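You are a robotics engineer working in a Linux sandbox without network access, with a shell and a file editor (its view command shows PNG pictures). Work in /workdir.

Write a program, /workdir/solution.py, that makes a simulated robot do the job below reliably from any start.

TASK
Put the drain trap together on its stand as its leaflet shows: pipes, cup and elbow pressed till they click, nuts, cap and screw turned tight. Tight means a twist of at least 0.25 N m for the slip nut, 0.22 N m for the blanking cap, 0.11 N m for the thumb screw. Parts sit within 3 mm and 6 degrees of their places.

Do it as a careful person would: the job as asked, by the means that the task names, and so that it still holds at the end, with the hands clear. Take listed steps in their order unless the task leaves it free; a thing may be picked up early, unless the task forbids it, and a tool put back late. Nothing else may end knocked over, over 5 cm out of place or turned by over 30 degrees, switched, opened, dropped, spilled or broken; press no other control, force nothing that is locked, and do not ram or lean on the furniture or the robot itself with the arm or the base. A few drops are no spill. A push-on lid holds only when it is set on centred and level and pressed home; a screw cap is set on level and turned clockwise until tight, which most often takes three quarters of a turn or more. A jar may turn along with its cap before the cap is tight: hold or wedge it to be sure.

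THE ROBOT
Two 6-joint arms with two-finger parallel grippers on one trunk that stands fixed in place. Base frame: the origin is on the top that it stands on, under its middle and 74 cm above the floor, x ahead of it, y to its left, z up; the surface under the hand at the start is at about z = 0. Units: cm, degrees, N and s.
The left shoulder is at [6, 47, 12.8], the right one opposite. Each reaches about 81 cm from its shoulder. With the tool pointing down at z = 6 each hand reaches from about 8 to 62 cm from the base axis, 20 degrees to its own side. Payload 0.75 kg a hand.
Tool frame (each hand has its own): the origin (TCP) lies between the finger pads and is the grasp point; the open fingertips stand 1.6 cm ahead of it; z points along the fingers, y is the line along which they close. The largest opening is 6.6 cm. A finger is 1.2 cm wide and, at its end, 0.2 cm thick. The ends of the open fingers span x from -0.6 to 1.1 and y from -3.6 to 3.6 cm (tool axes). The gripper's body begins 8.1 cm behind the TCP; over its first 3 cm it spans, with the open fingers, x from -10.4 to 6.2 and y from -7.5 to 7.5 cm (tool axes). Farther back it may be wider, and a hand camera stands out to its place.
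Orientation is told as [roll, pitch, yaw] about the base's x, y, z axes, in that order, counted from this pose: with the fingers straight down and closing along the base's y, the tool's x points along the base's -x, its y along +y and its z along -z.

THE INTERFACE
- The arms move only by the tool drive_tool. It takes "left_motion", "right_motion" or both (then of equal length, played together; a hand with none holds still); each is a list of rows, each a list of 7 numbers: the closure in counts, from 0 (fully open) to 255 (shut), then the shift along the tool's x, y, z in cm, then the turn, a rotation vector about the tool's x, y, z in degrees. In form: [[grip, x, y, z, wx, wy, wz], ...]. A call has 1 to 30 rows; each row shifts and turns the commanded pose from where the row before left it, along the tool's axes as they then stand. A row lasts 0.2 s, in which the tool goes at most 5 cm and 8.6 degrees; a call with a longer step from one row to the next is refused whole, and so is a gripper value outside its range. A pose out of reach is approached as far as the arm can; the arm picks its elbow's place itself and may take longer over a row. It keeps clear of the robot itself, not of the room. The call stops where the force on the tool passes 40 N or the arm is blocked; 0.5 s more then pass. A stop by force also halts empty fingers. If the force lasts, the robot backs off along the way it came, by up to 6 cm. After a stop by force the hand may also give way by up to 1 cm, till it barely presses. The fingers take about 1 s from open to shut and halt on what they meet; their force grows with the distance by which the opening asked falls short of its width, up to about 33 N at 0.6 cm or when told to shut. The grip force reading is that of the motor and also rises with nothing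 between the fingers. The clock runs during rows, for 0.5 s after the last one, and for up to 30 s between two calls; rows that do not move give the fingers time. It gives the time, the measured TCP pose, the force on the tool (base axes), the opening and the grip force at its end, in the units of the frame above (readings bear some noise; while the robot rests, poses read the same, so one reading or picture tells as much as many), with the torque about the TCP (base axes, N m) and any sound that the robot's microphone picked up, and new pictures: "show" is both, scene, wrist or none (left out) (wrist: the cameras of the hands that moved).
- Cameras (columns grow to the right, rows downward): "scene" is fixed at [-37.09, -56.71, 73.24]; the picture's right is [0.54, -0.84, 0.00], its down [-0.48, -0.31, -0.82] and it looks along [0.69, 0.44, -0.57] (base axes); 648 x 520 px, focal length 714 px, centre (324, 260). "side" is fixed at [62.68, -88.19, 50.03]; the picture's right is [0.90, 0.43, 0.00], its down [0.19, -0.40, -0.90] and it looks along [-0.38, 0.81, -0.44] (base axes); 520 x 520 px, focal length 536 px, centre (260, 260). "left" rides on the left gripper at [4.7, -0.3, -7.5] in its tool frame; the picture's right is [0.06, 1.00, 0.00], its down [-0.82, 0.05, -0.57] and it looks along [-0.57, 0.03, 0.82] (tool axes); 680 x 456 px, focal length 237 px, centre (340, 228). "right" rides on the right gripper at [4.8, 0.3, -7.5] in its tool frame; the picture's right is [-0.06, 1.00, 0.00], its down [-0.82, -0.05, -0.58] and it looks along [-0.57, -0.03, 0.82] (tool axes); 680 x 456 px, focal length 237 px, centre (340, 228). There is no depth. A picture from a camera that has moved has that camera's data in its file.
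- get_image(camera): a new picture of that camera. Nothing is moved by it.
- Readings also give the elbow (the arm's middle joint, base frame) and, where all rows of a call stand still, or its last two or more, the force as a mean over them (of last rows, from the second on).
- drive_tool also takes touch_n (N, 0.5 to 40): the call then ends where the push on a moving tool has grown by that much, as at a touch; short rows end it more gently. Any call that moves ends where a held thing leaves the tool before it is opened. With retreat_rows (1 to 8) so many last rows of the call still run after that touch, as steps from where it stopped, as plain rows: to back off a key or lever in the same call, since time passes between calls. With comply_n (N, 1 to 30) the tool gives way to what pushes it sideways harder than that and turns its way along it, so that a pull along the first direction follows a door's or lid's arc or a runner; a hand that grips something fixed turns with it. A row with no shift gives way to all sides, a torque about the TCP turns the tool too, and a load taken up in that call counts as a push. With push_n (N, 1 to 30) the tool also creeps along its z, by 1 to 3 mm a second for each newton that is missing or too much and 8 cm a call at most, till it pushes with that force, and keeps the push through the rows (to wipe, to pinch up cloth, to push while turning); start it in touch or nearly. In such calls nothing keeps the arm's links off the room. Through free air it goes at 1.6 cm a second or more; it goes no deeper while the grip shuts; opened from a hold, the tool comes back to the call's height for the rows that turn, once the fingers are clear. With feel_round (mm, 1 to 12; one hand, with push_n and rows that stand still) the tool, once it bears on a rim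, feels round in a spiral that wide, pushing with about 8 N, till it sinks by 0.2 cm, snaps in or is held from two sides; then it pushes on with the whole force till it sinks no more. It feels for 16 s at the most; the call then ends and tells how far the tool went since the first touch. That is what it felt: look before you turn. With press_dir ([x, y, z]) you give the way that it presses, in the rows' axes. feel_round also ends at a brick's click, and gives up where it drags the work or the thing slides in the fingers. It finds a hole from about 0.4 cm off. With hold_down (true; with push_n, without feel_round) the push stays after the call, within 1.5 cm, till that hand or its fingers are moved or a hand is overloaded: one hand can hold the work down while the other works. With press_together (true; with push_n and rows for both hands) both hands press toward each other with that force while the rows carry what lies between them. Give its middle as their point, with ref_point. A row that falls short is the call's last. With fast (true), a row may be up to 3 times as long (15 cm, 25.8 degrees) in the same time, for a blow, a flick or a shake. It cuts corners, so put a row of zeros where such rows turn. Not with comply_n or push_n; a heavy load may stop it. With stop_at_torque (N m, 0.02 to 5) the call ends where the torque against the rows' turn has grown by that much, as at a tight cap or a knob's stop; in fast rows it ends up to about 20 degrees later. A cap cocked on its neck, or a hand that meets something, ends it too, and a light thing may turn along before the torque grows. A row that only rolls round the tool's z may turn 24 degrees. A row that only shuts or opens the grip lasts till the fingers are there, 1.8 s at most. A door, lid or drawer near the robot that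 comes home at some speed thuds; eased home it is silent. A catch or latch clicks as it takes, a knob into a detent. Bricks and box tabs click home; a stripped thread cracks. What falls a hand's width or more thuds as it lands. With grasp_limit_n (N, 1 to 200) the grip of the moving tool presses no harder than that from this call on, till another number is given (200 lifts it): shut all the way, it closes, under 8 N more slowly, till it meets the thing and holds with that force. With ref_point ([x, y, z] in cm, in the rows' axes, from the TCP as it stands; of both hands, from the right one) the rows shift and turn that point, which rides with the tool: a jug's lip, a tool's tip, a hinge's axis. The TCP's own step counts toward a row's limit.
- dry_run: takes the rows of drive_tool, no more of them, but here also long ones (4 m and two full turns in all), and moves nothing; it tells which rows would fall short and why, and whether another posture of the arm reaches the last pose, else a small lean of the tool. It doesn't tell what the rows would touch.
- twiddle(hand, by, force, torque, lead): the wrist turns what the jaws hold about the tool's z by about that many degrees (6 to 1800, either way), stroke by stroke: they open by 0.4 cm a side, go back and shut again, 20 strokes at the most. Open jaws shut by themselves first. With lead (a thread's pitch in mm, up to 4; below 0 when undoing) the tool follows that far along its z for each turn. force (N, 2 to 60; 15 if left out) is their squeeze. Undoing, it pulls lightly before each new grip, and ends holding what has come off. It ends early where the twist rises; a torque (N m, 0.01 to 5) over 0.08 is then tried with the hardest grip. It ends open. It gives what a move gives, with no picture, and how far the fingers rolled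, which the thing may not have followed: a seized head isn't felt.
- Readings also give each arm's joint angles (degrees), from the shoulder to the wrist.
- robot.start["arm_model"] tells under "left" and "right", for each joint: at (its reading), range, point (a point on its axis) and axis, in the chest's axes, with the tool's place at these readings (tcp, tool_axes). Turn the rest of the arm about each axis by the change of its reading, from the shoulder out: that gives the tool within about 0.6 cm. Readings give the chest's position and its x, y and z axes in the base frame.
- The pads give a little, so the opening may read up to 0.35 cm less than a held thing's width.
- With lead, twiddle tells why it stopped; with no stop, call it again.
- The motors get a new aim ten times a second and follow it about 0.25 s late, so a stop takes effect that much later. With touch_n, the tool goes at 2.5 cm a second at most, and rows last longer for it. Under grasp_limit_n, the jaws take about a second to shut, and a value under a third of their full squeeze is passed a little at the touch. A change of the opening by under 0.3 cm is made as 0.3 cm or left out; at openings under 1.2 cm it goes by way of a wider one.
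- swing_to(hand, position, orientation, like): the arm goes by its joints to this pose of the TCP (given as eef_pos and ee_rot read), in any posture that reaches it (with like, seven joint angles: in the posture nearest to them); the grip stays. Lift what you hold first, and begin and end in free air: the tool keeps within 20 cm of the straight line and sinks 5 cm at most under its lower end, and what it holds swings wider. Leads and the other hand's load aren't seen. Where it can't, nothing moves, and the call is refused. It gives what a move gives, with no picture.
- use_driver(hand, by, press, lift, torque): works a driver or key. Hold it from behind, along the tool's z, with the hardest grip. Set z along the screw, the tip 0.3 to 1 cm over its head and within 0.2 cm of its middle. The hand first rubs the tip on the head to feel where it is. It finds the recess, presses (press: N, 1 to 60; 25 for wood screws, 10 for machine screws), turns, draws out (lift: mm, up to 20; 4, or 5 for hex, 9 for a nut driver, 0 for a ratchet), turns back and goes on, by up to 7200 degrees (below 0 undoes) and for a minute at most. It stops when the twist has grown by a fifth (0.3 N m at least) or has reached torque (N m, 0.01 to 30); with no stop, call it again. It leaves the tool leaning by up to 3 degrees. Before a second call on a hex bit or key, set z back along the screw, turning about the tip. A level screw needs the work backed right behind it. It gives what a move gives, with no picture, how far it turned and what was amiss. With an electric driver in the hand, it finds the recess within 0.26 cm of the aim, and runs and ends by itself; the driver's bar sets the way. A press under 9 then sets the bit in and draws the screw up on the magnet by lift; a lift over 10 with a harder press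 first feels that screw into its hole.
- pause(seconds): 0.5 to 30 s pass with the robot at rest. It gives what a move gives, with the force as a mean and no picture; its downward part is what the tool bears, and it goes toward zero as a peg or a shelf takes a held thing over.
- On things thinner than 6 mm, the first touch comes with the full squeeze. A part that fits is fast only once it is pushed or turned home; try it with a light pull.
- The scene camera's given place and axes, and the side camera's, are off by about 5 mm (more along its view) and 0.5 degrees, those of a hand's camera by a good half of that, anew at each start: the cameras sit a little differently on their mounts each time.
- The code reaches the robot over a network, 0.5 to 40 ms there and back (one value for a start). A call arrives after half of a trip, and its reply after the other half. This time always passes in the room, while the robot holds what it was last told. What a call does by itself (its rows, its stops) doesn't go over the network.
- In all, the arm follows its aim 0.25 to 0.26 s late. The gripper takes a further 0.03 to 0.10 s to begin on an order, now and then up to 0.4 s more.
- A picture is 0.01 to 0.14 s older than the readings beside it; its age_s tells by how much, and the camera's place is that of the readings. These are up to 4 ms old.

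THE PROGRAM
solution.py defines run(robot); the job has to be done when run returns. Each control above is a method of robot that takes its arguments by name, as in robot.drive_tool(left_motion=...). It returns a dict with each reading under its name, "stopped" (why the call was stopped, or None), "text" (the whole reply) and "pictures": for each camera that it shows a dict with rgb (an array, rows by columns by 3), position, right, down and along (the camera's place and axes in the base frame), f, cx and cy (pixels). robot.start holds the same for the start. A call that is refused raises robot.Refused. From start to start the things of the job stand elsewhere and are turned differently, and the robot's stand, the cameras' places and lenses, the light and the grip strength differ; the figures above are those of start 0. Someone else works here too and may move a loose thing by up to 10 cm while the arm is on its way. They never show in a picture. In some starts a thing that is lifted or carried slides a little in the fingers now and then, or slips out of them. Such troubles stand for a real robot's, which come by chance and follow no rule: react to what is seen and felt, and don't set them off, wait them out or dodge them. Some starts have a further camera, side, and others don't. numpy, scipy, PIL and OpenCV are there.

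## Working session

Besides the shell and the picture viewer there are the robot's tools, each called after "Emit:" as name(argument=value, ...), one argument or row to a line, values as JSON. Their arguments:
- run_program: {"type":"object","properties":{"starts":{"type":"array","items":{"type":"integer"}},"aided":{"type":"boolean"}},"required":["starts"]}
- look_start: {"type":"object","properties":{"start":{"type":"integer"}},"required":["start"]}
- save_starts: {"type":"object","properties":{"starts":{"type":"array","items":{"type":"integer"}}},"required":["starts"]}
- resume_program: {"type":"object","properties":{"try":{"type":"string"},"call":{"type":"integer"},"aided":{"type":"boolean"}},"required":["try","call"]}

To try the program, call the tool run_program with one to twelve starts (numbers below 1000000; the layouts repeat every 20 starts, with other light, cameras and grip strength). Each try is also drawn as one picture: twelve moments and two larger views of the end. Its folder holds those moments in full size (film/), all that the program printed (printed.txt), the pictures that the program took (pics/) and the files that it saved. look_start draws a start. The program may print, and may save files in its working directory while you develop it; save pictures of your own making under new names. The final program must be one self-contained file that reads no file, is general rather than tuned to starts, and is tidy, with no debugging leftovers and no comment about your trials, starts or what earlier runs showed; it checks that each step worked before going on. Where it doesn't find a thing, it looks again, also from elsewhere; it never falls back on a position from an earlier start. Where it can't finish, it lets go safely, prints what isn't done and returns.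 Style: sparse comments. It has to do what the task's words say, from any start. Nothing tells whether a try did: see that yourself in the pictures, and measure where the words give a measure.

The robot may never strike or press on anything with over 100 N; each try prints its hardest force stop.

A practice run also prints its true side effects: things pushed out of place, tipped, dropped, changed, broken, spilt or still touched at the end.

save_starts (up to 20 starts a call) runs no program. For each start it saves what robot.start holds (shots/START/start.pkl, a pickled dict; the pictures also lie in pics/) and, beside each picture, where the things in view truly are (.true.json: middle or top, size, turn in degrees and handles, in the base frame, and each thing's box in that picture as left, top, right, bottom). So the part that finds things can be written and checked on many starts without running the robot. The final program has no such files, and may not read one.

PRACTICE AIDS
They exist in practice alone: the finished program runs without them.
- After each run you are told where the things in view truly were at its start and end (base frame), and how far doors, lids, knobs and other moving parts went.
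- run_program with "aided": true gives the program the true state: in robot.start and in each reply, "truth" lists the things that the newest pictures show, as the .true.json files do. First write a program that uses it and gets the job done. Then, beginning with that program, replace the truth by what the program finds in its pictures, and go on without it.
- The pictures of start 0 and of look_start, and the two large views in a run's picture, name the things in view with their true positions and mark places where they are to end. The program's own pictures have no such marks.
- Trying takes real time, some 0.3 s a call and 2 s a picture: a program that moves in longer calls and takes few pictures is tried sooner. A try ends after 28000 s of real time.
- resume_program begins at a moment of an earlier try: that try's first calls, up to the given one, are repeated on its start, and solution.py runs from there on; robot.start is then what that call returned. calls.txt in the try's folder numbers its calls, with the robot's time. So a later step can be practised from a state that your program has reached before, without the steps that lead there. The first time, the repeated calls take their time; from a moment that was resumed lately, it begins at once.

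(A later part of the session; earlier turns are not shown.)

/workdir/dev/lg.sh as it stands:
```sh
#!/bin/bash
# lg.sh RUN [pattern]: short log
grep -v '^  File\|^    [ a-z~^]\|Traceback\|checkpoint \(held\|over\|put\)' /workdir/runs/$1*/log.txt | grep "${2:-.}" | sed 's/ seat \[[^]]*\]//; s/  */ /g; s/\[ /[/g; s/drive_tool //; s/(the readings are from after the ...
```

```bash
cd /workdir; dev/lg.sh 033_start1 . 180 | awk '/checkpoint step0/{p=1} p{print} /#300 /{exit}' | grep -v 'confirm' | head -100
```

```text
== checkpoint step0 at call 99, t 176, cpu 34
#104 watch left long pipe sure 0.83 score 0.78 n142 [0.01 -0.09 0.04] [0.1 -0. -0.2]
#106 watch left long pipe sure 0.76 score 0.80 n136 [-0.01 -0. 0.01] [-0.6 0. -0.1]
#109 grab 0.09 3.07 3.20 F 33.1 0.0
#111 hold left long pipe sure 0.00 score 0.65 n120 [-0.02 0.01 -0.03] [0. 0.4 -0. ] wide 0.65
#111 options inf 2.22 inf
#113 hold left long pipe sure 0.68 score 0.58 n118 [-0. 0. 0.03] [-0. -0.4 0.2] wide 0.58
#117 watch right long pipe sure 0.57 score 0.56 n183 [-0.08 0.11 0.09] [-1.2 -0.4 -0.1]
#119 watch right long pipe sure 0.52 score 0.50 n215 [-0.09 0.07 -0.02] [-0.9 0.3 2.3]
#121 grab 0.12 3.01 3.20 F 33.3 33.2
#124 hold right long pipe sure 0.54 score 0.48 n175 [-0.06 -0.04 -0.08] [0.2 -0.3 0. ] wide 0.49
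#126 options 0.16 4.29 inf
#126 TRUE held long pipe [6.6 4.3 8.3] tilt 76 yaw 59.00 believed [6.6 4.54 8.35] tilt 74
#129 hold right long pipe sure 0.55 score 0.48 n177 [0.04 0.02 0.01] [0.1 0.6 0. ] wide 0.48
#134 hold right long pipe sure 0.52 score 0.51 n175 [-0.1 0.01 0.04] [-0.2 -1.1 -0. ] wide 0.52
#139 hold right long pipe sure 0.51 score 0.51 n175 [0.01 0. -0. ] [-0.1 0.2 -0. ] wide 0.51
#144 down 1.82 [-0.04 -0.1 1.65] [6.72 10.09 2.71]
#145 down 1.18 [-0.18 -0. 0.88] [6.35 10.03 2.38]
#146 down 0.54 [-0.08 -0.07 0.21] [6.21 11.37 2.38]
#147 down -0.10 [-0.08 -0.01 -0.12] [1.51 3.31 8.62]
 #148 t255 {'push_n': 16, 'feel_round': 3}: the right tool went since the first touch: [0.1, -0.03, -0.12] | heard: snap | stopped in row 12 (right hand): it sank and bears again, 
#148 pressed 16 3 -0.25 [-0.94 -0.23 10.61]
#149 hold right long pipe sure 0.55 score 0.58 n146 [0.09 -0. -0.08] [0.1 2.6 -0. ] wide 0.58
#149 set -0.08 0.22 2.65
#149 TRUE down long pipe [0. 1. 13.] tilt 0 yaw 0.00 believed [-0.02 1.09 12.87] tilt 3
#153 watch right long pipe sure 0.53 score 0.49 n188 [-0. 0.01 -0.19] [-0.2 0.3 0. ]
#153 sits [-0. 0.01 -0.19] 0.39 9.51
#153 TRUE put long pipe [0. 1. 13.] tilt 0 yaw 0.00 believed [-0. 1.08 12.86] tilt 0
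== checkpoint step1 at call 153, t 259, cpu 38
#159 watch right short pipe sure 0.64 score 0.58 n150 [0.02 0.1 -0.06] [0.8 1.2 0.4]
#162 watch right short pipe sure 0.67 score 0.59 n175 [-0. 0.01 -0.05] [-0.1 -0.1 -0.1]
#165 grab 0.09 3.01 3.20 F 0.1 33.1
#167 hold right short pipe sure 0.67 score 0.60 n151 [-0.03 -0.02 -0.03] [-0.1 0.1 0.5] wide 0.61
#167 options inf 4.17 inf
#170 hold right short pipe sure 0.63 score 0.63 n150 [-0.01 -0. 0.01] [0. -0.9 -0.1] wide 0.63
#174 watch left short pipe sure 0.59 score 0.60 n199 [0.08 -0.32 -0.04] [1.3 0.2 0. ]
#176 watch left short pipe sure 0.58 score 0.51 n188 [-0. 0.03 -0.02] [0.1 0.3 -0.3]
#181 grab 0.26 3.07 3.20 F 33.1 33.5
#184 hold left short pipe sure 0.62 score 0.58 n175 [0.05 0.04 -0.25] [0.7 -0.1 0.4] wide 0.58
#185 options 2.09 6.23 3.57
#185 TRUE held short pipe [10.5 2.2 10.5] tilt 47 yaw -63.00 believed [10.61 2.11 10.48] tilt 48
#187 hold left short pipe sure 0.58 score 0.60 n175 [-0.12 -0.03 0.24] [-0.4 -0.3 -0.2] wide 0.60
#192 hold left short pipe sure 0.56 score 0.64 n175 [-0.01 0. 0.02] [-0. -0. -0.] wide 0.64
#197 hold left short pipe sure 0.56 score 0.62 n175 [0. 0. -0.] [-0. 0. -0.] wide 0.62
#202 down 1.85 [-0.03 -0.07 1.8 ] [8.87 -15.72 2.62]
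#203 down 1.20 [-0.01 -0.02 1.39] [9.24 -16.29 3.82]
#204 down 0.55 [0.02 -0. 1.36] [7.88 -13.66 6.04]
 #205 t352 {'push_n': 16, 'feel_round': 3}: the left tool went since the first touch: [0.03, -0.08, -1.74] | stopped in row 12 (left hand): it sank and bears again, or is held from
#205 pressed 16 3 -0.36 [3.17 -2.72 10.03]
 #206 t355 {'push_n': 30}: 
#206 pressed 30 0 -0.73 [-1.79 7.26 20.36]
 #207 t368 {'push_n': 30, 'feel_round': 3}: the left tool went since the first touch: [0.06, -0.4, 0.76] | stopped in row 12 (left hand): it sank and bears again, or is held from t
#207 pressed 30 3 0.13 [-1.81 2.52 12.99]
 #208 t371 {'push_n': 30}: 
#208 pressed 30 0 0.45 [1.81 5.86 23.03]
#209 hold left short pipe sure 0.46 score 0.35 n210 [0.43 -0.25 0.3 ] [3.2 -7.8 0.6] wide 0.33
#209 set 0.65 2.58 11.62
#214 hold left short pipe sure 0.50 score 0.36 n224 [-0.1 0.04 -0.35] [-1.3 -1.1 -1.2] wide 0.38
#219 hold left short pipe sure 0.52 score 0.36 n223 [0.03 0.02 -0.04] [-0.7 0.1 -0.5] wide 0.37
#223 hold left short pipe sure 0.50 score 0.38 n230 [0.02 0.03 -0. ] [-0.4 0.3 -0.3] wide 0.46
#223 slid [0.17 0.03 -0.71] [0.3 0. -0. ]
#228 down 1.89 [0.07 -0.01 1.71] [2.12 -3.09 4.18]
#229 down 1.22 [0.13 -0.08 1.69] [3.52 -4.72 2.07]
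#230 down 0.56 [0.19 -0.34 1.58] [6.29 -8.41 13.19]
 #231 t409 {'push_n': 16, 'feel_round': 3}: the left tool went since the first touch: [0.08, -0.36, -0.28]
#231 pressed 16 3 1.32 [1.87 -2.52 11.09]
 #232 t419 {'push_n': 30, 'feel_round': 3}: the left tool went since the first touch: [0.07, -0.83, -0.67] | stopped in row 12 (left hand): it sank and bears again, or is held from
#232 pressed 30 3 0.64 [1.03 -3.4 12.57]
 #233 t422 {'push_n': 30}: 
#233 pressed 30 0 0.69 [1.57 -3.28 18.59]
#234 hold left short pipe sure 0.36 score 0.13 n146 [0. 0.06 -0.02] [1. 1.9 0.7] wide 0.18
#234 set 0.94 3.10 7.50
 #236 t424 : heard: pop
#239 hold left short pipe sure 0.50 score 0.08 n223 [0.26 0.01 -0.03] [0.2 -0.3 0.2] wide 0.14
#243 hold left short pipe sure 0.47 score 0.09 n148 [-0.01 0.01 0.06] [-0.4 1.6 -0.3] wide 0.14
#248 down 2.22 [-0.04 -0.03 2.25] [2.58 -4.57 2.85]
#249 down 1.64 [0.06 -0.03 1.97] [2.36 -3.06 2.65]
#250 down 1.06 [0.05 0.08 1.28] [2.19 -3.24 3.3 ]
#251 down 0.48 [0.07 -0.06 1.19] [2.36 -3.91 6.87]
 #252 t445 {'push_n': 16, 'feel_round': 3}: the left tool went since the first touch: [0.58, -0.27, -0.8] | stopped in row 12 (left hand): it sank and bears again, or is held from 
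#252 pressed 16 3 0.40 [0.33 0.36 10.86]
 #253 t448 {'push_n': 30}: 
#253 pressed 30 0 0.64 [4.34 -6.89 20.51]
 #254 t451 {'push_n': 30, 'feel_round': 3}: the left tool went since the first touch: [-0.64, 0.06, 0.85] | heard: snap | stopped in row 12 (left hand): it sank and bears again, or
#254 pressed 30 3 1.58 [0.25 -1.44 20.5 ]
#255 hold left short pipe sure 0.31 score 0.06 n202 [0.21 0.01 0.02] [0.3 -2.7 0.3] wide 0.13
#255 set 1.82 1.99 12.05
#255 TRUE down short pipe [-0.2 -8.1 14.4] tilt 62 yaw -11.00 believed [0.05 -8.81 13.77] tilt 12
#259 watch left short pipe sure 0.14 score 0.10 n192 [-0.01 -0.02 0.62] [3.5 1.6 -0. ]
#259 sits [-0.01 -0.02 0.62] 3.88 -10.99
#259 TRUE put short pipe [0.1 -17.9 2.5] tilt 90 yaw 2.00 believed [-0.01 -7.48 12.67] tilt 4
 #274 t482 {'push_n': 30}: 
#274 pressed 30 0 11.32 [1.42 2.26 6.23]
 #276 t484 : right hand out of reach, approached as far as the arm can: row 1 (row 1: the arm can't take that pose from this posture; short by 0.0 cm and 3.0 degrees)
#278 watch right short pipe sure 0.13 score 0.07 n63 [-0.02 0.01 -0.09] [-0.5 -0.2 -0. ]
== checkpoint step2 at call 278, t 486, cpu 43
#283 watch right blanking cap sure 0.39 score 0.43 n118 [-0.02 0. 0.07] [0. 0.5 0. ]
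#285 watch right blanking cap sure 0.00 score 0.36 n138 [-0.02 0.03 -0.02] [0.3 0.2 0. ]
#287 grab 0.04 3.29 3.50 F 0.0 32.8
#289 hold right blanking cap sure 0.00 score 0.52 n81 [-0.08 -0. -0.07] [0.2 0.5 -0. ] wide 0.52
```

```bash
cd /workdir; dev/lg.sh 033_start6 . 170 | awk '/checkpoint step0/{p=1} p{print} /#320 /{exit}' | grep -v 'spot\|found\|pegged' | cut -c1-170 | head -75; echo; dev/lg.sh 033_start7 . 170 | awk '/checkpoint step0/{p=1} p{print} /checkpoint step1/{exit}' | grep -v 'confirm' | tail -52
```

```text
== checkpoint step0 at call 111, t 219, cpu 49
#117 watch left long pipe sure 0.71 score 0.25 n126 [-0.21 -0.12 0.09] [-0.1 1.2 0.6]
#117 confirm -15.75 -4.34
#117 TRUE TROUBLE the long pipe does not lie as it did long pipe unknown [11.2 7.3 2.5] 
#202 watch left long pipe sure 0.75 score 0.56 n191 [-0.1 -0.11 0.12] [-0.1 0.2 0. ]
#202 confirm 25.74 25.46
#204 watch left long pipe sure 0.76 score 0.58 n215 [-0.03 0. 0.02] [0. 0.1 0. ]
#204 confirm 15.19 15.21
#206 grab 0.08 2.99 3.20 F 33.1 0.1
#208 hold left long pipe sure 0.64 score 0.61 n195 [-0. 0.02 -0.01] [0. -0.3 -0.2] wide 0.61
#208 options inf 3.13 inf
#210 hold left long pipe sure 0.67 score 0.65 n196 [-0. -0.01 0.01] [0. -0.1 0.1] wide 0.65
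#214 watch right long pipe sure 0.68 score 0.54 n187 [-0.05 0.25 -0.03] [-1.4 0.4 1.1]
#216 watch right long pipe sure 0.67 score 0.55 n220 [-0.05 -0.09 0.02] [-0.5 0.3 0.6]
#220 grab 0.06 3.08 3.20 F 33.1 33.0
#223 hold right long pipe sure 0.73 score 0.46 n209 [-0.04 0. -0.02] [0.2 -0.7 -0.1] wide 0.47
#224 options 1.05 5.20 3.64
#224 TRUE held long pipe [9.2 5.5 9.1] tilt 54 yaw 88.00 believed [9.33 5.73 9.21] tilt 53
#226 hold right long pipe sure 0.57 score 0.52 n208 [0.02 -0. -0.02] [-0.1 -0.1 0. ] wide 0.53
#231 hold right long pipe sure 0.59 score 0.56 n205 [0. 0.01 -0.01] [0.2 -0. -0. ] wide 0.58
#236 hold right long pipe sure 0.56 score 0.56 n208 [-0. -0. 0.01] [-0.1 0.1 0. ] wide 0.56
#241 down 1.94 [-0.06 0.16 1.95] [7.86 13.17 5.26]
#242 down 1.26 [0.17 0.08 1.92] [4.77 9.33 2.59]
 #243 t493 {'push_n': 16, 'feel_round': 3}: the right tool went since the first touch: [-0.06, -0.03, -0.57]
#243 pressed 16 3 1.31 [-0.65 0.56 12.4 ]
 #244 t509 {'push_n': 30, 'feel_round': 3}: the right tool went since the first touch: [0.01, -1.22, -2.58] | stopped in row 12 (right hand): it sank and bears again, or 
#244 pressed 30 3 -1.24 [-2.74 -4.41 16.39]
 #245 t512 {'push_n': 30}: 
#245 pressed 30 0 -1.72 [0.18 -4.62 23.44]
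#246 hold right long pipe sure 0.36 score 0.21 n226 [-0.2 0.04 -0.44] [1.1 13.8 -0.5] wide 0.23
#246 set -1.62 0.77 4.74
#251 hold right long pipe sure 0.43 score 0.22 n205 [0.02 -0.03 -0.15] [-1.6 5.1 0.5] wide 0.25
#256 hold right long pipe sure 0.50 score 0.15 n195 [0.14 -0.02 0. ] [-0.1 1.8 0. ] wide 0.25
#256 slid [-0.57 0.05 0.44] [4.7 25.3 -5.1]
#261 hold right long pipe sure 0.59 score 0.20 n240 [-0.03 -0. 0. ] [0.4 4.7 -0.3] wide 0.18
#266 down 1.96 [0.06 -0.03 2.16] [1.02 1.54 3.54]
#267 down 1.27 [0.09 -0.05 1.51] [0.95 1.68 3.44]
#268 down 0.59 [0.05 -0.03 0.75] [1.9 1.54 3.24]
#269 down -0.10 [-0.01 -0.05 0.01] [2.03 1.69 3.23]
 #270 t557 {'push_n': 16, 'feel_round': 3}: the right tool went since the first touch: [-0.36, -0.4, 0.13]
#270 pressed 16 3 -1.53 [2.34 1.47 10.48]
 #271 t560 {'push_n': 30}: 
#271 pressed 30 0 -1.72 [2.62 1.66 26.18]
 #272 t576 {'push_n': 30, 'feel_round': 3}: the right tool went since the first touch: [-0.09, -0.1, 0.05]
#272 pressed 30 3 -1.74 [-0.18 0.53 13.02]
 #273 t579 {'push_n': 30}: 
#273 pressed 30 0 -1.84 [8.09 -0.88 26.04]
#274 hold right long pipe sure 0.43 score 0.27 n193 [-0.53 0.04 -0.71] [0.4 -0.2 -0.3] wide 0.26
#274 set -0.76 0.68 6.61
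#279 hold right long pipe sure 0.62 score 0.20 n242 [-0.26 0.02 -0.33] [-0.1 -2.2 0. ] wide 0.31
#279 slid [0.26 -0.02 -0.67] [3.6 -2.4 -3.1]
#284 hold right long pipe sure 0.58 score 0.21 n213 [0.11 0. -0.08] [-0.1 0.2 0.1] wide 0.28
#286 hold right long pipe sure 0.60 score 0.23 n211 [0.03 0.01 -0.01] [-0.2 0. 0.1] wide 0.27
#289 down 1.86 [-0.03 -0.04 1.75] [3.64 3.8 2.96]
#290 down 1.21 [-0.06 -0.02 1.74] [-2.35 -2.06 0.85]
#291 down 0.55 [-0.09 -0.02 0.98] [1.4 1.82 3.27]
#292 down -0.10 [-0.01 -0.03 0.26] [1.31 2.08 3.3 ]
 #293 t613 {'push_n': 16, 'feel_round': 3}: the right tool went since the first touch: [-0.03, -0.46, -0.39] | stopped in row 12 (right hand): it sank and bears again, or
#293 pressed 16 3 -0.71 [0.74 -2.81 10.89]
 #294 t616 {'push_n': 30}: 
#294 pressed 30 0 -0.91 [-2.39 -14.19 20.61]
 #295 t632 {'push_n': 30, 'feel_round': 3}: the right tool went since the first touch: [-0.12, 0.08, 0.01]
#295 pressed 30 3 -0.92 [2.01 -2.14 11.43]
 #296 t635 {'push_n': 30}: 
#296 pressed 30 0 -1.41 [0.78 -17.71 23.81]
#297 hold right long pipe sure 0.49 score 0.19 n196 [-0.14 0.03 -0.09] [-4.7 -0.5 3.4] wide 0.28
#297 slid [-0.37 -0.05 0.01] [-9.3 -0.7 7.1]
#297 set -1.01 1.95 11.98
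#299 TRUE TROUBLE the long pipe does not go in long pipe [-0.1 -0.4 14.3] tilt 40 yaw 111.00 believed [-0.08 2.03 12. ] tilt 11
#306 hold right long pipe sure 0.40 score 0.29 n261 [-0.09 -0.02 -0.15] [-2.6 -1.3 1.8] wide 0.30
#310 watch right long pipe sure 0.66 score 0.13 n228 [0.02 -0.42 0.03] [2. -3.1 0. ]
#313 watch right long pipe sure 0.68 score 0.16 n215 [1.47 -0.89 -0.08] [-0.9 -3. -0.8]
#313 confirm -1.22 11.83
#313 TRUE TROUBLE the long pipe does not lie as it did long pipe [10.4 -22.2 2.5] tilt 90 yaw -126.00 believed [9.53 -21.83 2.54] tilt 93
#386 watch right long pipe sure 0.65 score 0.59 n228 [0. -0.05 -0.15] [1.6 2.2 -0.2]

#146 hold right long pipe sure 0.61 score 0.52 n156 [0.03 0.02 -0.01] [-0.2 0.3 -0. ] wide 0.53
#151 hold right long pipe sure 0.61 score 0.48 n155 [-0.01 0. 0. ] [0. -0. 0.] wide 0.49
#156 down 1.95 [-0.07 0.09 1.97] [0.61 2.55 3.25]
#157 down 1.27 [-0.06 0.08 1.85] [0.71 4.58 14.52]
 #158 t310 {'push_n': 16, 'feel_round': 3}: the right tool went since the first touch: [0.07, -0.09, -0.2]
#158 pressed 16 3 1.67 [-0.77 -2.1 11.75]
 #159 t326 {'push_n': 30, 'feel_round': 3}: the right tool went since the first touch: [0.01, -0.46, -2.96] | stopped in row 12 (right hand): it sank and bears again, or 
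#159 pressed 30 3 -1.31 [2.12 -2.86 13.7 ]
 #160 t329 {'push_n': 30}: 
#160 pressed 30 0 -1.35 [-4.48 -2.7 25.41]
#161 hold right long pipe sure 0.60 score 0.22 n144 [0.09 0.01 -0.36] [-1.6 0.3 -0.2] wide 0.39
#161 set -0.94 0.51 5.02
#166 hold right long pipe sure 0.58 score 0.27 n177 [-0.14 -0.06 -0.19] [0.1 5. 0. ] wide 0.36
#166 slid [0.14 -0.06 -1. ] [-1.1 2.6 -0.3]
#171 hold right long pipe sure 0.61 score 0.39 n162 [-0. -0.05 -0.16] [0.4 -1.9 0.1] wide 0.40
#176 down 1.76 [0.03 0.1 1.99] [0. 0.61 3.88]
#177 down 1.14 [0.02 0.03 1.94] [-0.59 0.61 12.55]
 #178 t356 {'push_n': 16, 'feel_round': 3}: the right tool went since the first touch: [0.06, -0.85, -1.44] | stopped in row 12 (right hand): it sank and bears again, or 
#178 pressed 16 3 0.48 [0.19 -0.4 11.27]
 #179 t359 {'push_n': 30}: 
#179 pressed 30 0 0.22 [-4.41 -2.71 24.58]
 #180 t375 {'push_n': 30, 'feel_round': 3}: the right tool went since the first touch: [0.04, -0.03, 0.03]
#180 pressed 30 3 0.22 [-2.03 0.2 11.41]
 #181 t378 {'push_n': 30}: 
#181 pressed 30 0 0.27 [0.24 2.66 28.87]
#182 hold right long pipe sure 0.65 score 0.50 n143 [-0.09 -0.12 -0.08] [-1.1 -2.6 0. ] wide 0.49
#182 set 0.44 0.39 6.22
#182 TRUE down long pipe [0. 0.8 13.4] tilt 10 yaw -60.00 believed [0.01 0.36 13.39] tilt 6
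#186 watch right long pipe sure 0.61 score 0.45 n167 [-0.24 -0.42 0.17] [5.3 -6.7 -0. ]
#186 sits [-0.24 -0.42 0.17] 8.58 10.44
#186 TRUE TROUBLE the long pipe does not sit in its place long pipe [-0.2 0.9 13.3] tilt 9 yaw -60.00 believed [-0.24 0.65 13.22] tilt 9
#197 watch right long pipe sure 0.64 score 0.54 n180 [-0.17 0.01 -0.01] [0.4 2.8 0.3]
#199 watch right long pipe sure 0.63 score 0.48 n212 [-0.11 -0.04 0.1 ] [-0.4 1.2 0.1]
#201 grab 0.09 3.08 3.20 F 0.1 33.3
#203 hold right long pipe sure 0.60 score 0.53 n170 [-0.27 0. -0.08] [1.8 -3.2 0.1] wide 0.53
#203 options 0.34 4.31 3.66
#203 TRUE held long pipe [-0.4 0.7 17.3] tilt 9 yaw -59.00 believed [-0.31 0.65 17.25] tilt 8
#205 hold right long pipe sure 0.56 score 0.43 n165 [-0.03 -0. 0.02] [-0.3 -0.1 -0. ] wide 0.44
#210 hold right long pipe sure 0.57 score 0.43 n166 [0. -0. -0.] [-0.1 0. -0. ] wide 0.44
#213 down 1.79 [-0.04 0.09 1.92] [6.19 9.72 2.7 ]
#214 down 1.16 [-0. 0.05 1.15] [6.69 10.34 2.08]
#215 down 0.53 [0.06 0.04 0.82] [3.31 5.36 2.94]
#216 down -0.10 [0.02 0.04 -0.06] [1.3 2.08 2.96]
 #217 t429 {'push_n': 16, 'feel_round': 3}: the right tool went since the first touch: [0.07, -0.02, -0.11] | heard: snap | stopped in row 12 (right hand): it sank and be
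#217 pressed 16 3 -0.25 [0.71 -1.81 12.1 ]
#218 hold right long pipe sure 0.56 score 0.44 n151 [0.16 -0.01 -0.13] [0.9 3.8 -0. ] wide 0.46
#218 set -0.02 0.25 2.69
#218 TRUE down long pipe [0. 1.2 13. ] tilt 0 yaw -92.00 believed [-0.06 1.07 12.93] tilt 3
#222 watch right long pipe sure 0.59 score 0.47 n183 [-0.19 0.06 -0.24] [0.4 4.6 0. ]
#222 sits [-0.19 0.06 -0.24] 4.67 10.24
#222 TRUE put long pipe [0. 1.2 13. ] tilt 0 yaw -92.00 believed [-0.19 1.13 12.81] tilt 5
== checkpoint step1 at call 222, t 433, cpu 37
```

```bash
cd /workdir; python3 dev/sv.py 033_start7 151,171,210,218,161,182 2.6 90; cp v/s.png v/s1.png;  python3 dev/sv.py 033_start6 236,246,256 2.6 90; python3 -c "
import cv2,numpy as np
a,b=cv2.imread('v/s1.png'),cv2.imread('v/s.png');print(a.shape,b.shape);cv2.imwrite('v/s.png',np.vstack([a,b]))"
```

```text
(936, 1404, 3) (468, 1404, 3)
```

View /workdir/v/s.png

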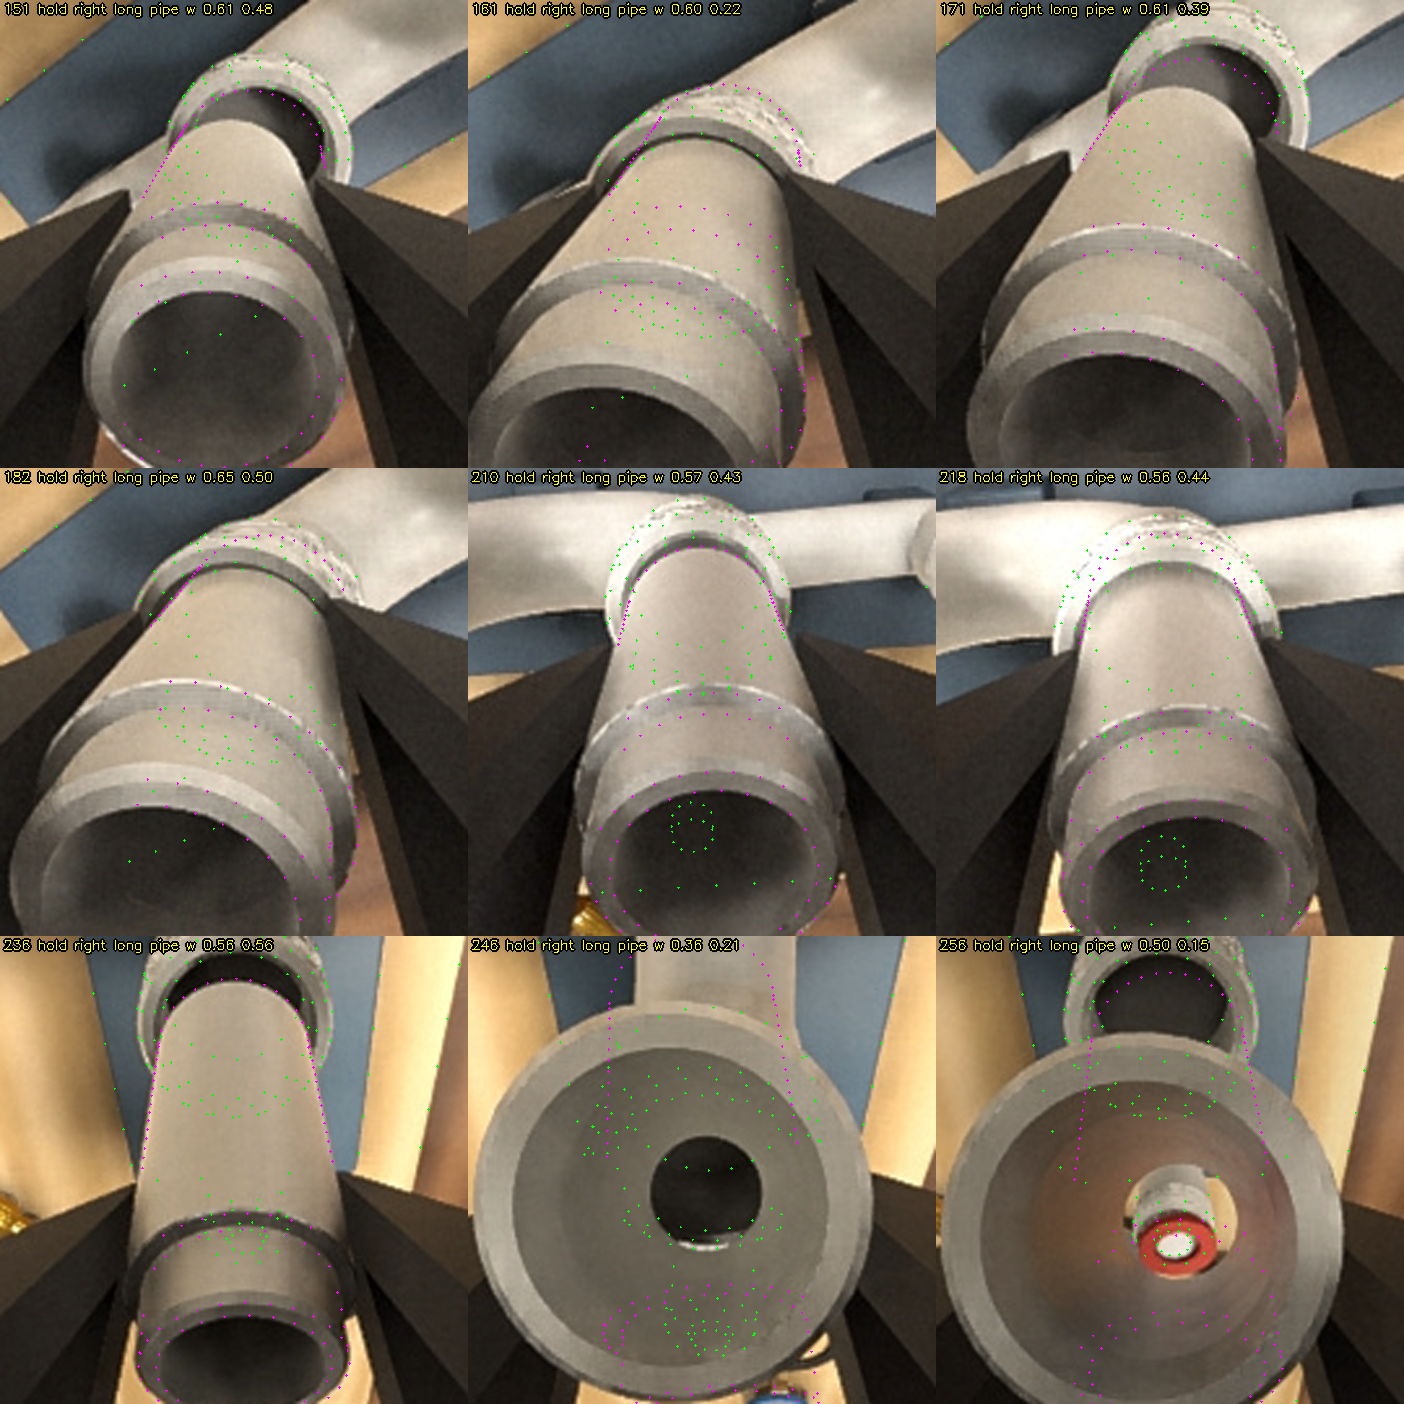

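```bash
cd /workdir; dev/lg.sh 033_start7 . 170 | awk '/checkpoint step10/{p=1} p{print} /#995 /{exit}' | grep -v 'confirm\|spot\|found\|pegged' | sed 's/ wide .*//'
```

```text
== checkpoint step10 at call 744, t 1215, cpu 52
#750 watch right outlet elbow sure 0.57 score 0.41 n197 [-0.06 -0.11 0.04] [0.8 4.3 6.8]
#750 TRUE TROUBLE the outlet elbow does not lie as it did outlet elbow [21.5 -28.8 1.7] tilt 90 yaw -81.00 believed [21.31 -28.29 1.89] tilt 90
#757 watch right outlet elbow sure 0.00 score 0.54 n142 [0.01 -0.09 0.02] [-0.8 -0.1 -0. ]
#760 watch right outlet elbow sure 0.00 score 0.51 n176 [0.01 -0.04 0.04] [1.6 0.2 -0.3]
#763 grab 0.06 2.69 3.00 F 0.0 33.1
#765 hold right outlet elbow sure 0.00 score 0.59 n158 [-0.03 -0.04 0.03] [0.1 0.1 -0.3]
#765 options inf 4.57 inf
#767 hold right outlet elbow sure 0.60 score 0.60 n160 [0.01 -0. -0.01] [0.4 0.5 -0.1]
#771 watch left outlet elbow sure 0.61 score 0.59 n222 [-0.08 0.05 0.11] [-2.9 0.4 -1.8]
#775 watch left outlet elbow sure 0.58 score 0.51 n263 [-0.12 -0.08 0.02] [2.3 1.3 -1. ]
#777 grab 0.01 3.28 3.52 F 33.5 33.0
#780 hold left outlet elbow sure 0.64 score 0.62 n192 [-0.18 0.02 0.02] [-1.6 0.6 -0.3]
#782 options inf 2.33 inf
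#784 hold left outlet elbow sure 0.73 score 0.58 n193 [-0.01 -0.01 -0.01] [-0.6 -0.2 -0. ]
#788 watch right outlet elbow sure 0.71 score 0.65 n160 [-0.11 0.16 0.09] [1.8 2.3 0.3]
#790 watch right outlet elbow sure 0.75 score 0.56 n195 [-0.01 -0. 0.04] [0.2 -0. -0.2]
#792 grab 0.13 2.67 3.00 F 33.1 33.3
#795 hold right outlet elbow sure 0.70 score 0.59 n178 [-0.18 0. -0.03] [-0.4 0. 0.5]
#796 options 0.08 4.21 inf
#796 TRUE held outlet elbow [6.9 12.5 8.4] tilt 62 yaw -107.00 believed [6.77 12.44 8.99] tilt 62
#799 hold right outlet elbow sure 0.70 score 0.61 n176 [-0.01 0.02 0.02] [-0.4 0. 0.2]
#799 host score 0.00 n0 [0. 0.]
#803 hold right outlet elbow sure 0.67 score 0.65 n175 [-0.01 0.01 0.01] [-0.1 -0.2 0.1]
#803 host score 0.00 n0 [0. 0.]
#806 down 1.11 [0.06 -0.01 1.21] [1.03 0.51 2.92]
#807 down 0.50 [0.04 -0.05 0.98] [2.1 0.24 15.97]
#808 down -0.10 [0.01 -0.07 0.1 ] [-0.34 -2.79 7.22]
 #809 t1343 {'push_n': 16, 'feel_round': 3}: the right tool went since the first touch: [0.16, -0.15, -0.2] | stopped in row 12 (right hand): it sank and bears again, or 
#809 pressed 16 3 -0.07 [-2.12 -3.59 11.83]
 #810 t1346 {'push_n': 30}: 
#810 pressed 30 0 -0.67 [-1.87 -1.22 25.78]
 #811 t1355 {'push_n': 30, 'feel_round': 3}: the right tool went since the first touch: [0.0, -0.09, -0.01] | heard: pop | stopped in row 12 (right hand): it sank and bea
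#811 pressed 30 3 -0.75 [-2.53 -1.12 12.98]
 #812 t1358 {'push_n': 30}: heard: snap
#812 pressed 30 0 -1.73 [-2.26 -1.18 22.2 ]
#813 hold right outlet elbow sure 0.58 score 0.42 n170 [0.33 0.02 0.05] [-2.7 -1.2 0.6]
#813 slid [0.38 -0.02 0.01] [-4.9 -2.9 -0.1]
#813 set -1.61 0.77 8.67
#813 TRUE down outlet elbow [0.5 -7.9 16.3] tilt 6 yaw -87.00 believed [0.15 -6.97 14.54] tilt 9
#817 watch right outlet elbow sure 0.00 score 0.67 n93 [-0.04 0.02 0.11] [0.3 0.2 5.2]
#817 sits [-0.04 0.02 0.11] 0.35 9.23
#817 TRUE put outlet elbow [0.4 -7.7 16.3] tilt 0 yaw -84.00 believed [-0.04 -7.44 16.36] tilt 0
 #819 t1366 : heard: pop | stopped in row 10 (right hand): the held thing left the tool
#819 TRUE TROUBLE the right arm was stopped on its way: stopped in row 10 (right hand): the held thing left the tool; the commanded pose is now the measured one outlet el
 #836 t1384 {'push_n': 30}: heard: snap
#836 pressed 30 0 20.57 [2.01 2.28 29.12]
#840 watch right outlet elbow sure 0.43 score 0.24 n102 [-0.06 -0.06 -1.04] [1.4 -0.7 0.5]
== checkpoint step11 at call 840, t 1387, cpu 57
#845 watch left waste gasket sure 0.59 score 0.59 n148 [-0.29 -0.07 0.27] [-1.7 5.4 -0. ]
#847 watch left waste gasket sure 0.70 score 0.58 n126 [0. 0.04 -0.03] [0.5 1.2 -0.1]
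#853 grab 0.07 0.65 0.80 F 10.7 0.0
#855 hold left waste gasket sure 0.67 score 0.33 n80 [-0.18 0.12 0.03] [-0. -0.1 -0. ]
#855 slid [-0.57 -0.1 1.19] [2.8 -33.2 1. ]
#855 options 2.41 inf 3.70
#855 TRUE held waste gasket [-3. 20.1 6.1] tilt 13 yaw -77.00 believed [-3.46 19.85 5.42] tilt 27
#857 hold left waste gasket sure 0.22 score 0.65 n78 [-0.08 -0.02 0.03] [0. -0.1 0. ]
#857 host score 0.24 n41 [0. 0.]
#862 hold left waste gasket sure 0.18 score 0.65 n78 [-0.02 -0.01 0.04] [0. -0.1 0. ]
#862 host score 0.17 n42 [0. 0.]
#865 down 0.23 [-0.08 -0.03 0.22] [9.69 -11.84 4.45]
#866 down -0.47 [-0.14 -0.03 -0.45] [9.18 -11.47 5.06]
#867 down -1.16 [-0.13 -0.05 -1.12] [3.77 -5.42 4.63]
#868 hold left waste gasket sure 0.26 score 0.60 n13 [-0.11 0.03 -0.08] [0. -0. -0.]
#868 set 0.08 0.07 0.26
#868 TRUE down waste gasket [0.4 1.8 20.3] tilt 4 yaw -2.00 believed [-0.06 1.09 19.07] tilt 0
#872 watch left waste gasket sure 0.19 score 0.19 n118 [0.38 -0.13 0.2 ] [1.7 1.2 -0.1]
#872 sits [0.38 -0.13 0.3 ] 2.08 -16.38
#872 TRUE put waste gasket [-0.6 2.8 17.9] tilt 94 yaw 53.00 believed [0.38 0.94 20.45] tilt 2
== checkpoint step12 at call 872, t 1429, cpu 58
#877 watch right waste flange sure 0.34 score 0.57 n203 [-1.08 0.46 -0.26] [-2. -2.8 -0. ]
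#879 watch right waste flange sure 0.28 score 0.57 n222 [-0.11 -0.05 0.03] [0.2 1.8 -0. ]
#884 grab 0.13 5.68 5.70 F 0.0 32.5
#886 hold right waste flange sure 0.32 score 0.50 n218 [-0.04 -0. -0.03] [0.5 0.2 0. ]
#886 options 0.67 4.83 4.18
#886 TRUE held waste flange [11. 1.1 5.2] tilt 1 yaw -171.00 believed [9.91 1.53 5.13] tilt 2
#889 hold right waste flange sure 0.46 score 0.44 n220 [-0.03 0.01 0.05] [-0.8 -3.9 -0. ]
#889 host score 0.39 n64 [-0.01 0.04]
#894 hold right waste flange sure 0.49 score 0.44 n219 [-0.01 -0.01 -0.02] [-0. 2.3 -0. ]
#894 host score 0.47 n53 [0.01 0.02]
#897 down 1.29 [-0.01 0.01 1.58] [-7.05 -11.45 -6.17]
#898 down 0.60 [0.06 0.01 0.67] [9.22 12.97 7.31]
#899 down -0.10 [0.1 -0.03 0.05] [9.91 13.19 7.51]
#900 hold right waste flange sure 0.47 score 0.39 n181 [0.03 0.01 0.07] [-0.3 1.4 0. ]
#900 set 0.07 0.08 1.30
#900 TRUE down waste flange [1.2 1.2 20. ] tilt 6 yaw -127.00 believed [0.09 1.1 19.82] tilt 1
#904 watch right waste flange sure 0.49 score 0.45 n176 [0.05 0.07 0.03] [0.3 2.5 -0. ]
#904 sits [0.05 0.07 0.03] 2.48 6.97
#904 TRUE put waste flange [1.2 1.2 19.9] tilt 8 yaw -127.00 believed [0.05 1.14 19.88] tilt 2
== checkpoint step13 at call 904, t 1474, cpu 59
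#907 watch right thumb screw sure 0.20 score 0.41 n90 [-0.94 1.04 -0.02] [-1.4 1.4 4.9]
#907 TRUE TROUBLE the thumb screw does not lie as it did thumb screw [20.7 -5.1 0.9] tilt 90 yaw 35.00 believed [19.96 -3.99 0.8 ] tilt 91
#914 watch right thumb screw sure 0.33 score 0.41 n91 [0.61 -0.62 0.01] [-0.1 0. -1.4]
#918 watch right thumb screw sure 0.39 score 0.39 n115 [-0.01 -0.15 0.04] [0.7 -0.9 -0.3]
#923 grab 0.24 1.65 1.74 F 0.0 33.1
#925 hold right thumb screw sure 0.39 score 0.44 n95 [0.02 0.02 -0.05] [-0.3 -2.3 0.5]
#925 options inf 5.74 inf
#927 hold right thumb screw sure 0.26 score 0.59 n96 [0.04 -0.02 -0.06] [-0.2 -0.1 0.2]
#930 watch left thumb screw sure 0.41 score 0.57 n104 [0.12 -0.06 -0.06] [0.8 -0.7 -1.2]
#933 watch left thumb screw sure 0.47 score 0.55 n132 [-0.01 -0.06 0.05] [1.8 -0.9 0.5]
#937 grab 0.12 1.05 1.12 F 33.4 33.0
#940 hold left thumb screw sure 0.61 score 0.62 n57 [-0.17 0.01 0.07] [0.6 -0.7 0.3]
#942 options inf 2.60 inf
#944 hold left thumb screw sure 0.78 score 0.61 n72 [-0.01 0.02 0.06] [0.2 -1. 0.1]
#947 watch right thumb screw sure 0.31 score 0.51 n56 [0.17 -0.19 0.37] [2. -0.3 -3.5]
#949 watch right thumb screw sure 0.36 score 0.45 n76 [0.08 0.07 0.04] [0.7 -0.2 -0.1]
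#954 grab 0.18 1.65 1.74 F 33.1 33.0
#957 hold right thumb screw sure 0.51 score 0.61 n57 [-0.15 -0.01 0.16] [0.7 3.8 -0. ]
#958 options 1.98 5.57 inf
#958 TRUE held thumb screw [10.6 -5.4 10.7] tilt 91 yaw -12.00 believed [10.69 -5.4 10.64] tilt 93
#961 hold right thumb screw sure 0.44 score 0.41 n60 [0.09 0.02 0.11] [-0.3 2.8 0. ]
#961 host score 0.50 n99 [0.13 -0.02]
#966 hold right thumb screw sure 0.48 score 0.52 n61 [0. -0. 0.02] [-0. 0.8 0. ]
#966 host score 0.40 n113 [0.1 0.01]
#971 hold right thumb screw sure 0.47 score 0.51 n61 [-0.02 -0.01 0.04] [0.2 0.5 -0. ]
#971 host score 0.41 n117 [0.08 -0.01]
#972 down 1.08 [-0.03 -0.05 1.04] [7.91 13.08 5.17]
#973 down 0.50 [-0.06 0. 0.77] [8.09 12.58 6.4 ]
#974 hold right thumb screw sure 0.45 score 0.56 n56 [-0.02 0.02 0.04] [-0.4 0.5 0.1]
#974 set 0.22 0.05 0.52
#974 TRUE down thumb screw [1.2 1.1 21.3] tilt 0 yaw 70.00 believed [0.13 1.1 21.07] tilt 1
#977 stroke 166.03 0.82 [5.71 9.02 3.27] 0.02
#977 snug []
#981 watch right thumb screw sure 0.52 score 0.41 n51 [-0.32 0.28 -0.54] [-4.2 -1.9 0.1]
#981 sits [-0.32 0.28 0.06] 4.61 -7.11
#981 TRUE put thumb screw [-31. -3.5 0.9] tilt 90 yaw 5.00 believed [-0.32 1.35 20.41] tilt 5
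 #982 t1600 : heard: thud
#985 watch right thumb screw sure 0.57 score 0.46 n51 [1.11 -0.39 -0.1 ] [-1.4 1.6 0.4]
#988 watch right thumb screw sure 0.59 score 0.27 n64 [0.04 -0.17 -0.01] [0.6 0.7 -0. ]
#991 grab 0.10 0.00 1.74 F 0.2 22.1
#991 TRUE TROUBLE the fingers missed the thumb screw thumb screw [-15.2 22.3 -73.1] tilt 90 yaw 129.00 believed [0.84 0.8 20.31] tilt 0
#1000 watch right thumb screw sure 0.61 score 0.29 n54 [-0.43 0.82 0.03] [2.7 -4.1 0. ]
#1003 watch right thumb screw sure 0.59 score 0.28 n63 [0.25 0.07 -0.13] [-1.6 2. 0. ]
#1008 grab 0.10 0.00 1.74 F 0.1 26.1
#1008 TRUE TROUBLE the fingers missed the thumb screw thumb screw [-15.2 22.3 -73.1] tilt 90 yaw 129.00 believed [0.65 1.69 20.21] tilt 0
#1015 watch right thumb screw sure 0.51 score 0.45 n45 [-0.01 -0.09 -0.11] [-0.4 1. 0. ]
#1017 watch right thumb screw sure 0.51 score 0.29 n60 [-0.03 0.08 -0.02] [-0. -0.1 0. ]
#1019 grab 0.09 0.00 1.74 F 0.0 25.6
#1019 TRUE TROUBLE the fingers missed the thumb screw thumb screw [-15.2 22.3 -73.1] tilt 90 yaw 129.00 believed [0.61 1.68 20.09] tilt 0
#1026 watch right thumb screw sure 0.44 score 0.36 n52 [0.27 -0.44 -0.01] [-2.1 1.7 -0. ]
#1029 watch right thumb screw sure 0.40 score 0.34 n51 [0. 0.04 -0.08] [1.6 0. 0. ]
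#1034 grab 0.13 0.00 1.74 F 0.0 25.0
#1034 TRUE TROUBLE the fingers missed the thumb screw thumb screw [-15.2 22.3 -73.1] tilt 90 yaw 129.00 believed [0.88 1.29 20. ] tilt 0
#1039 TRUE TROUBLE no hand reaches the thumb screw from above thumb screw [-15.2 22.3 -73.1] tilt 90 yaw 129.00 believed [0.88 1.29 20. ] tilt 0
#1043 TRUE TROUBLE no hand reaches the thumb screw from above thumb screw [-15.2 22.3 -73.1] tilt 90 yaw 129.00 believed [0.88 1.29 20. ] tilt 0
#1047 TRUE TROUBLE no hand reaches the thumb screw from above thumb screw [-15.2 22.3 -73.1] tilt 90 yaw 129.00 believed [0.88 1.29 20. ] tilt 0
#1047 STOPPED the thumb screw could not be fitted
== checkpoint end at call 1053, t 1686, cpu 64
#1054 TRUE END branch washer [1.7 8.7 9.6] tilt 0 yaw 116.00 believed [0.25 8.53 9.78] tilt 6
#1054 TRUE END long pipe [1.2 1.2 13. ] tilt 0 yaw -96.00 believed [0. 1.07 13.05] tilt 0
#1054 TRUE END short pipe [0.7 -7.3 12. ] tilt 0 yaw 8.00 believed [0. -7.46 12.05] tilt 0
#1054 TRUE END blanking cap [1.6 8.7 9.4] tilt 0 yaw -54.00 believed [0. 8.59 9.42] tilt 0
#1054 TRUE END pipe seal [1.2 1.2 11.2] tilt 0 yaw 10.00 believed [0.04 1.07 11.24] tilt 1
#1054 TRUE END pipe seal [0.6 -7.3 11.2] tilt 0 yaw -169.00 believed [0.05 -7.55 13.76] tilt 24
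#1054 TRUE END slip nut [1.2 1.2 10.9] tilt 0 yaw 73.00 believed [0. 1.07 10.83] tilt 0
#1054 TRUE END slip nut [0.7 -7.3 10.9] tilt 0 yaw -23.00 believed [0. -7.46 10.83] tilt 0
#1054 TRUE END waste cup [1.2 1.2 18. ] tilt 0 yaw -42.00 believed [0. 1.07 18.07] tilt 0
#1054 TRUE END outlet elbow [0.5 -8.9 16.4] tilt 24 yaw -106.00 believed [0. -7.46 16.25] tilt 0
#1054 TRUE END waste gasket [-8.1 17.9 1. ] tilt 163 yaw -73.00 believed [0.38 0.94 20.45] tilt 2
#1054 TRUE END waste flange [1.2 1.1 19.6] tilt 0 yaw -130.00 believed [0.05 1.14 19.88] tilt 2
#1054 TRUE END thumb screw [-15.2 22.3 -73.1] tilt 90 yaw 129.00 believed [0.88 1.29 20. ] tilt 0
#1054 TRUE END strainer dome [12.6 -12.7 2.8] tilt 0 yaw 19.00 believed [12.54 -12.82 2.82] tilt 0
```

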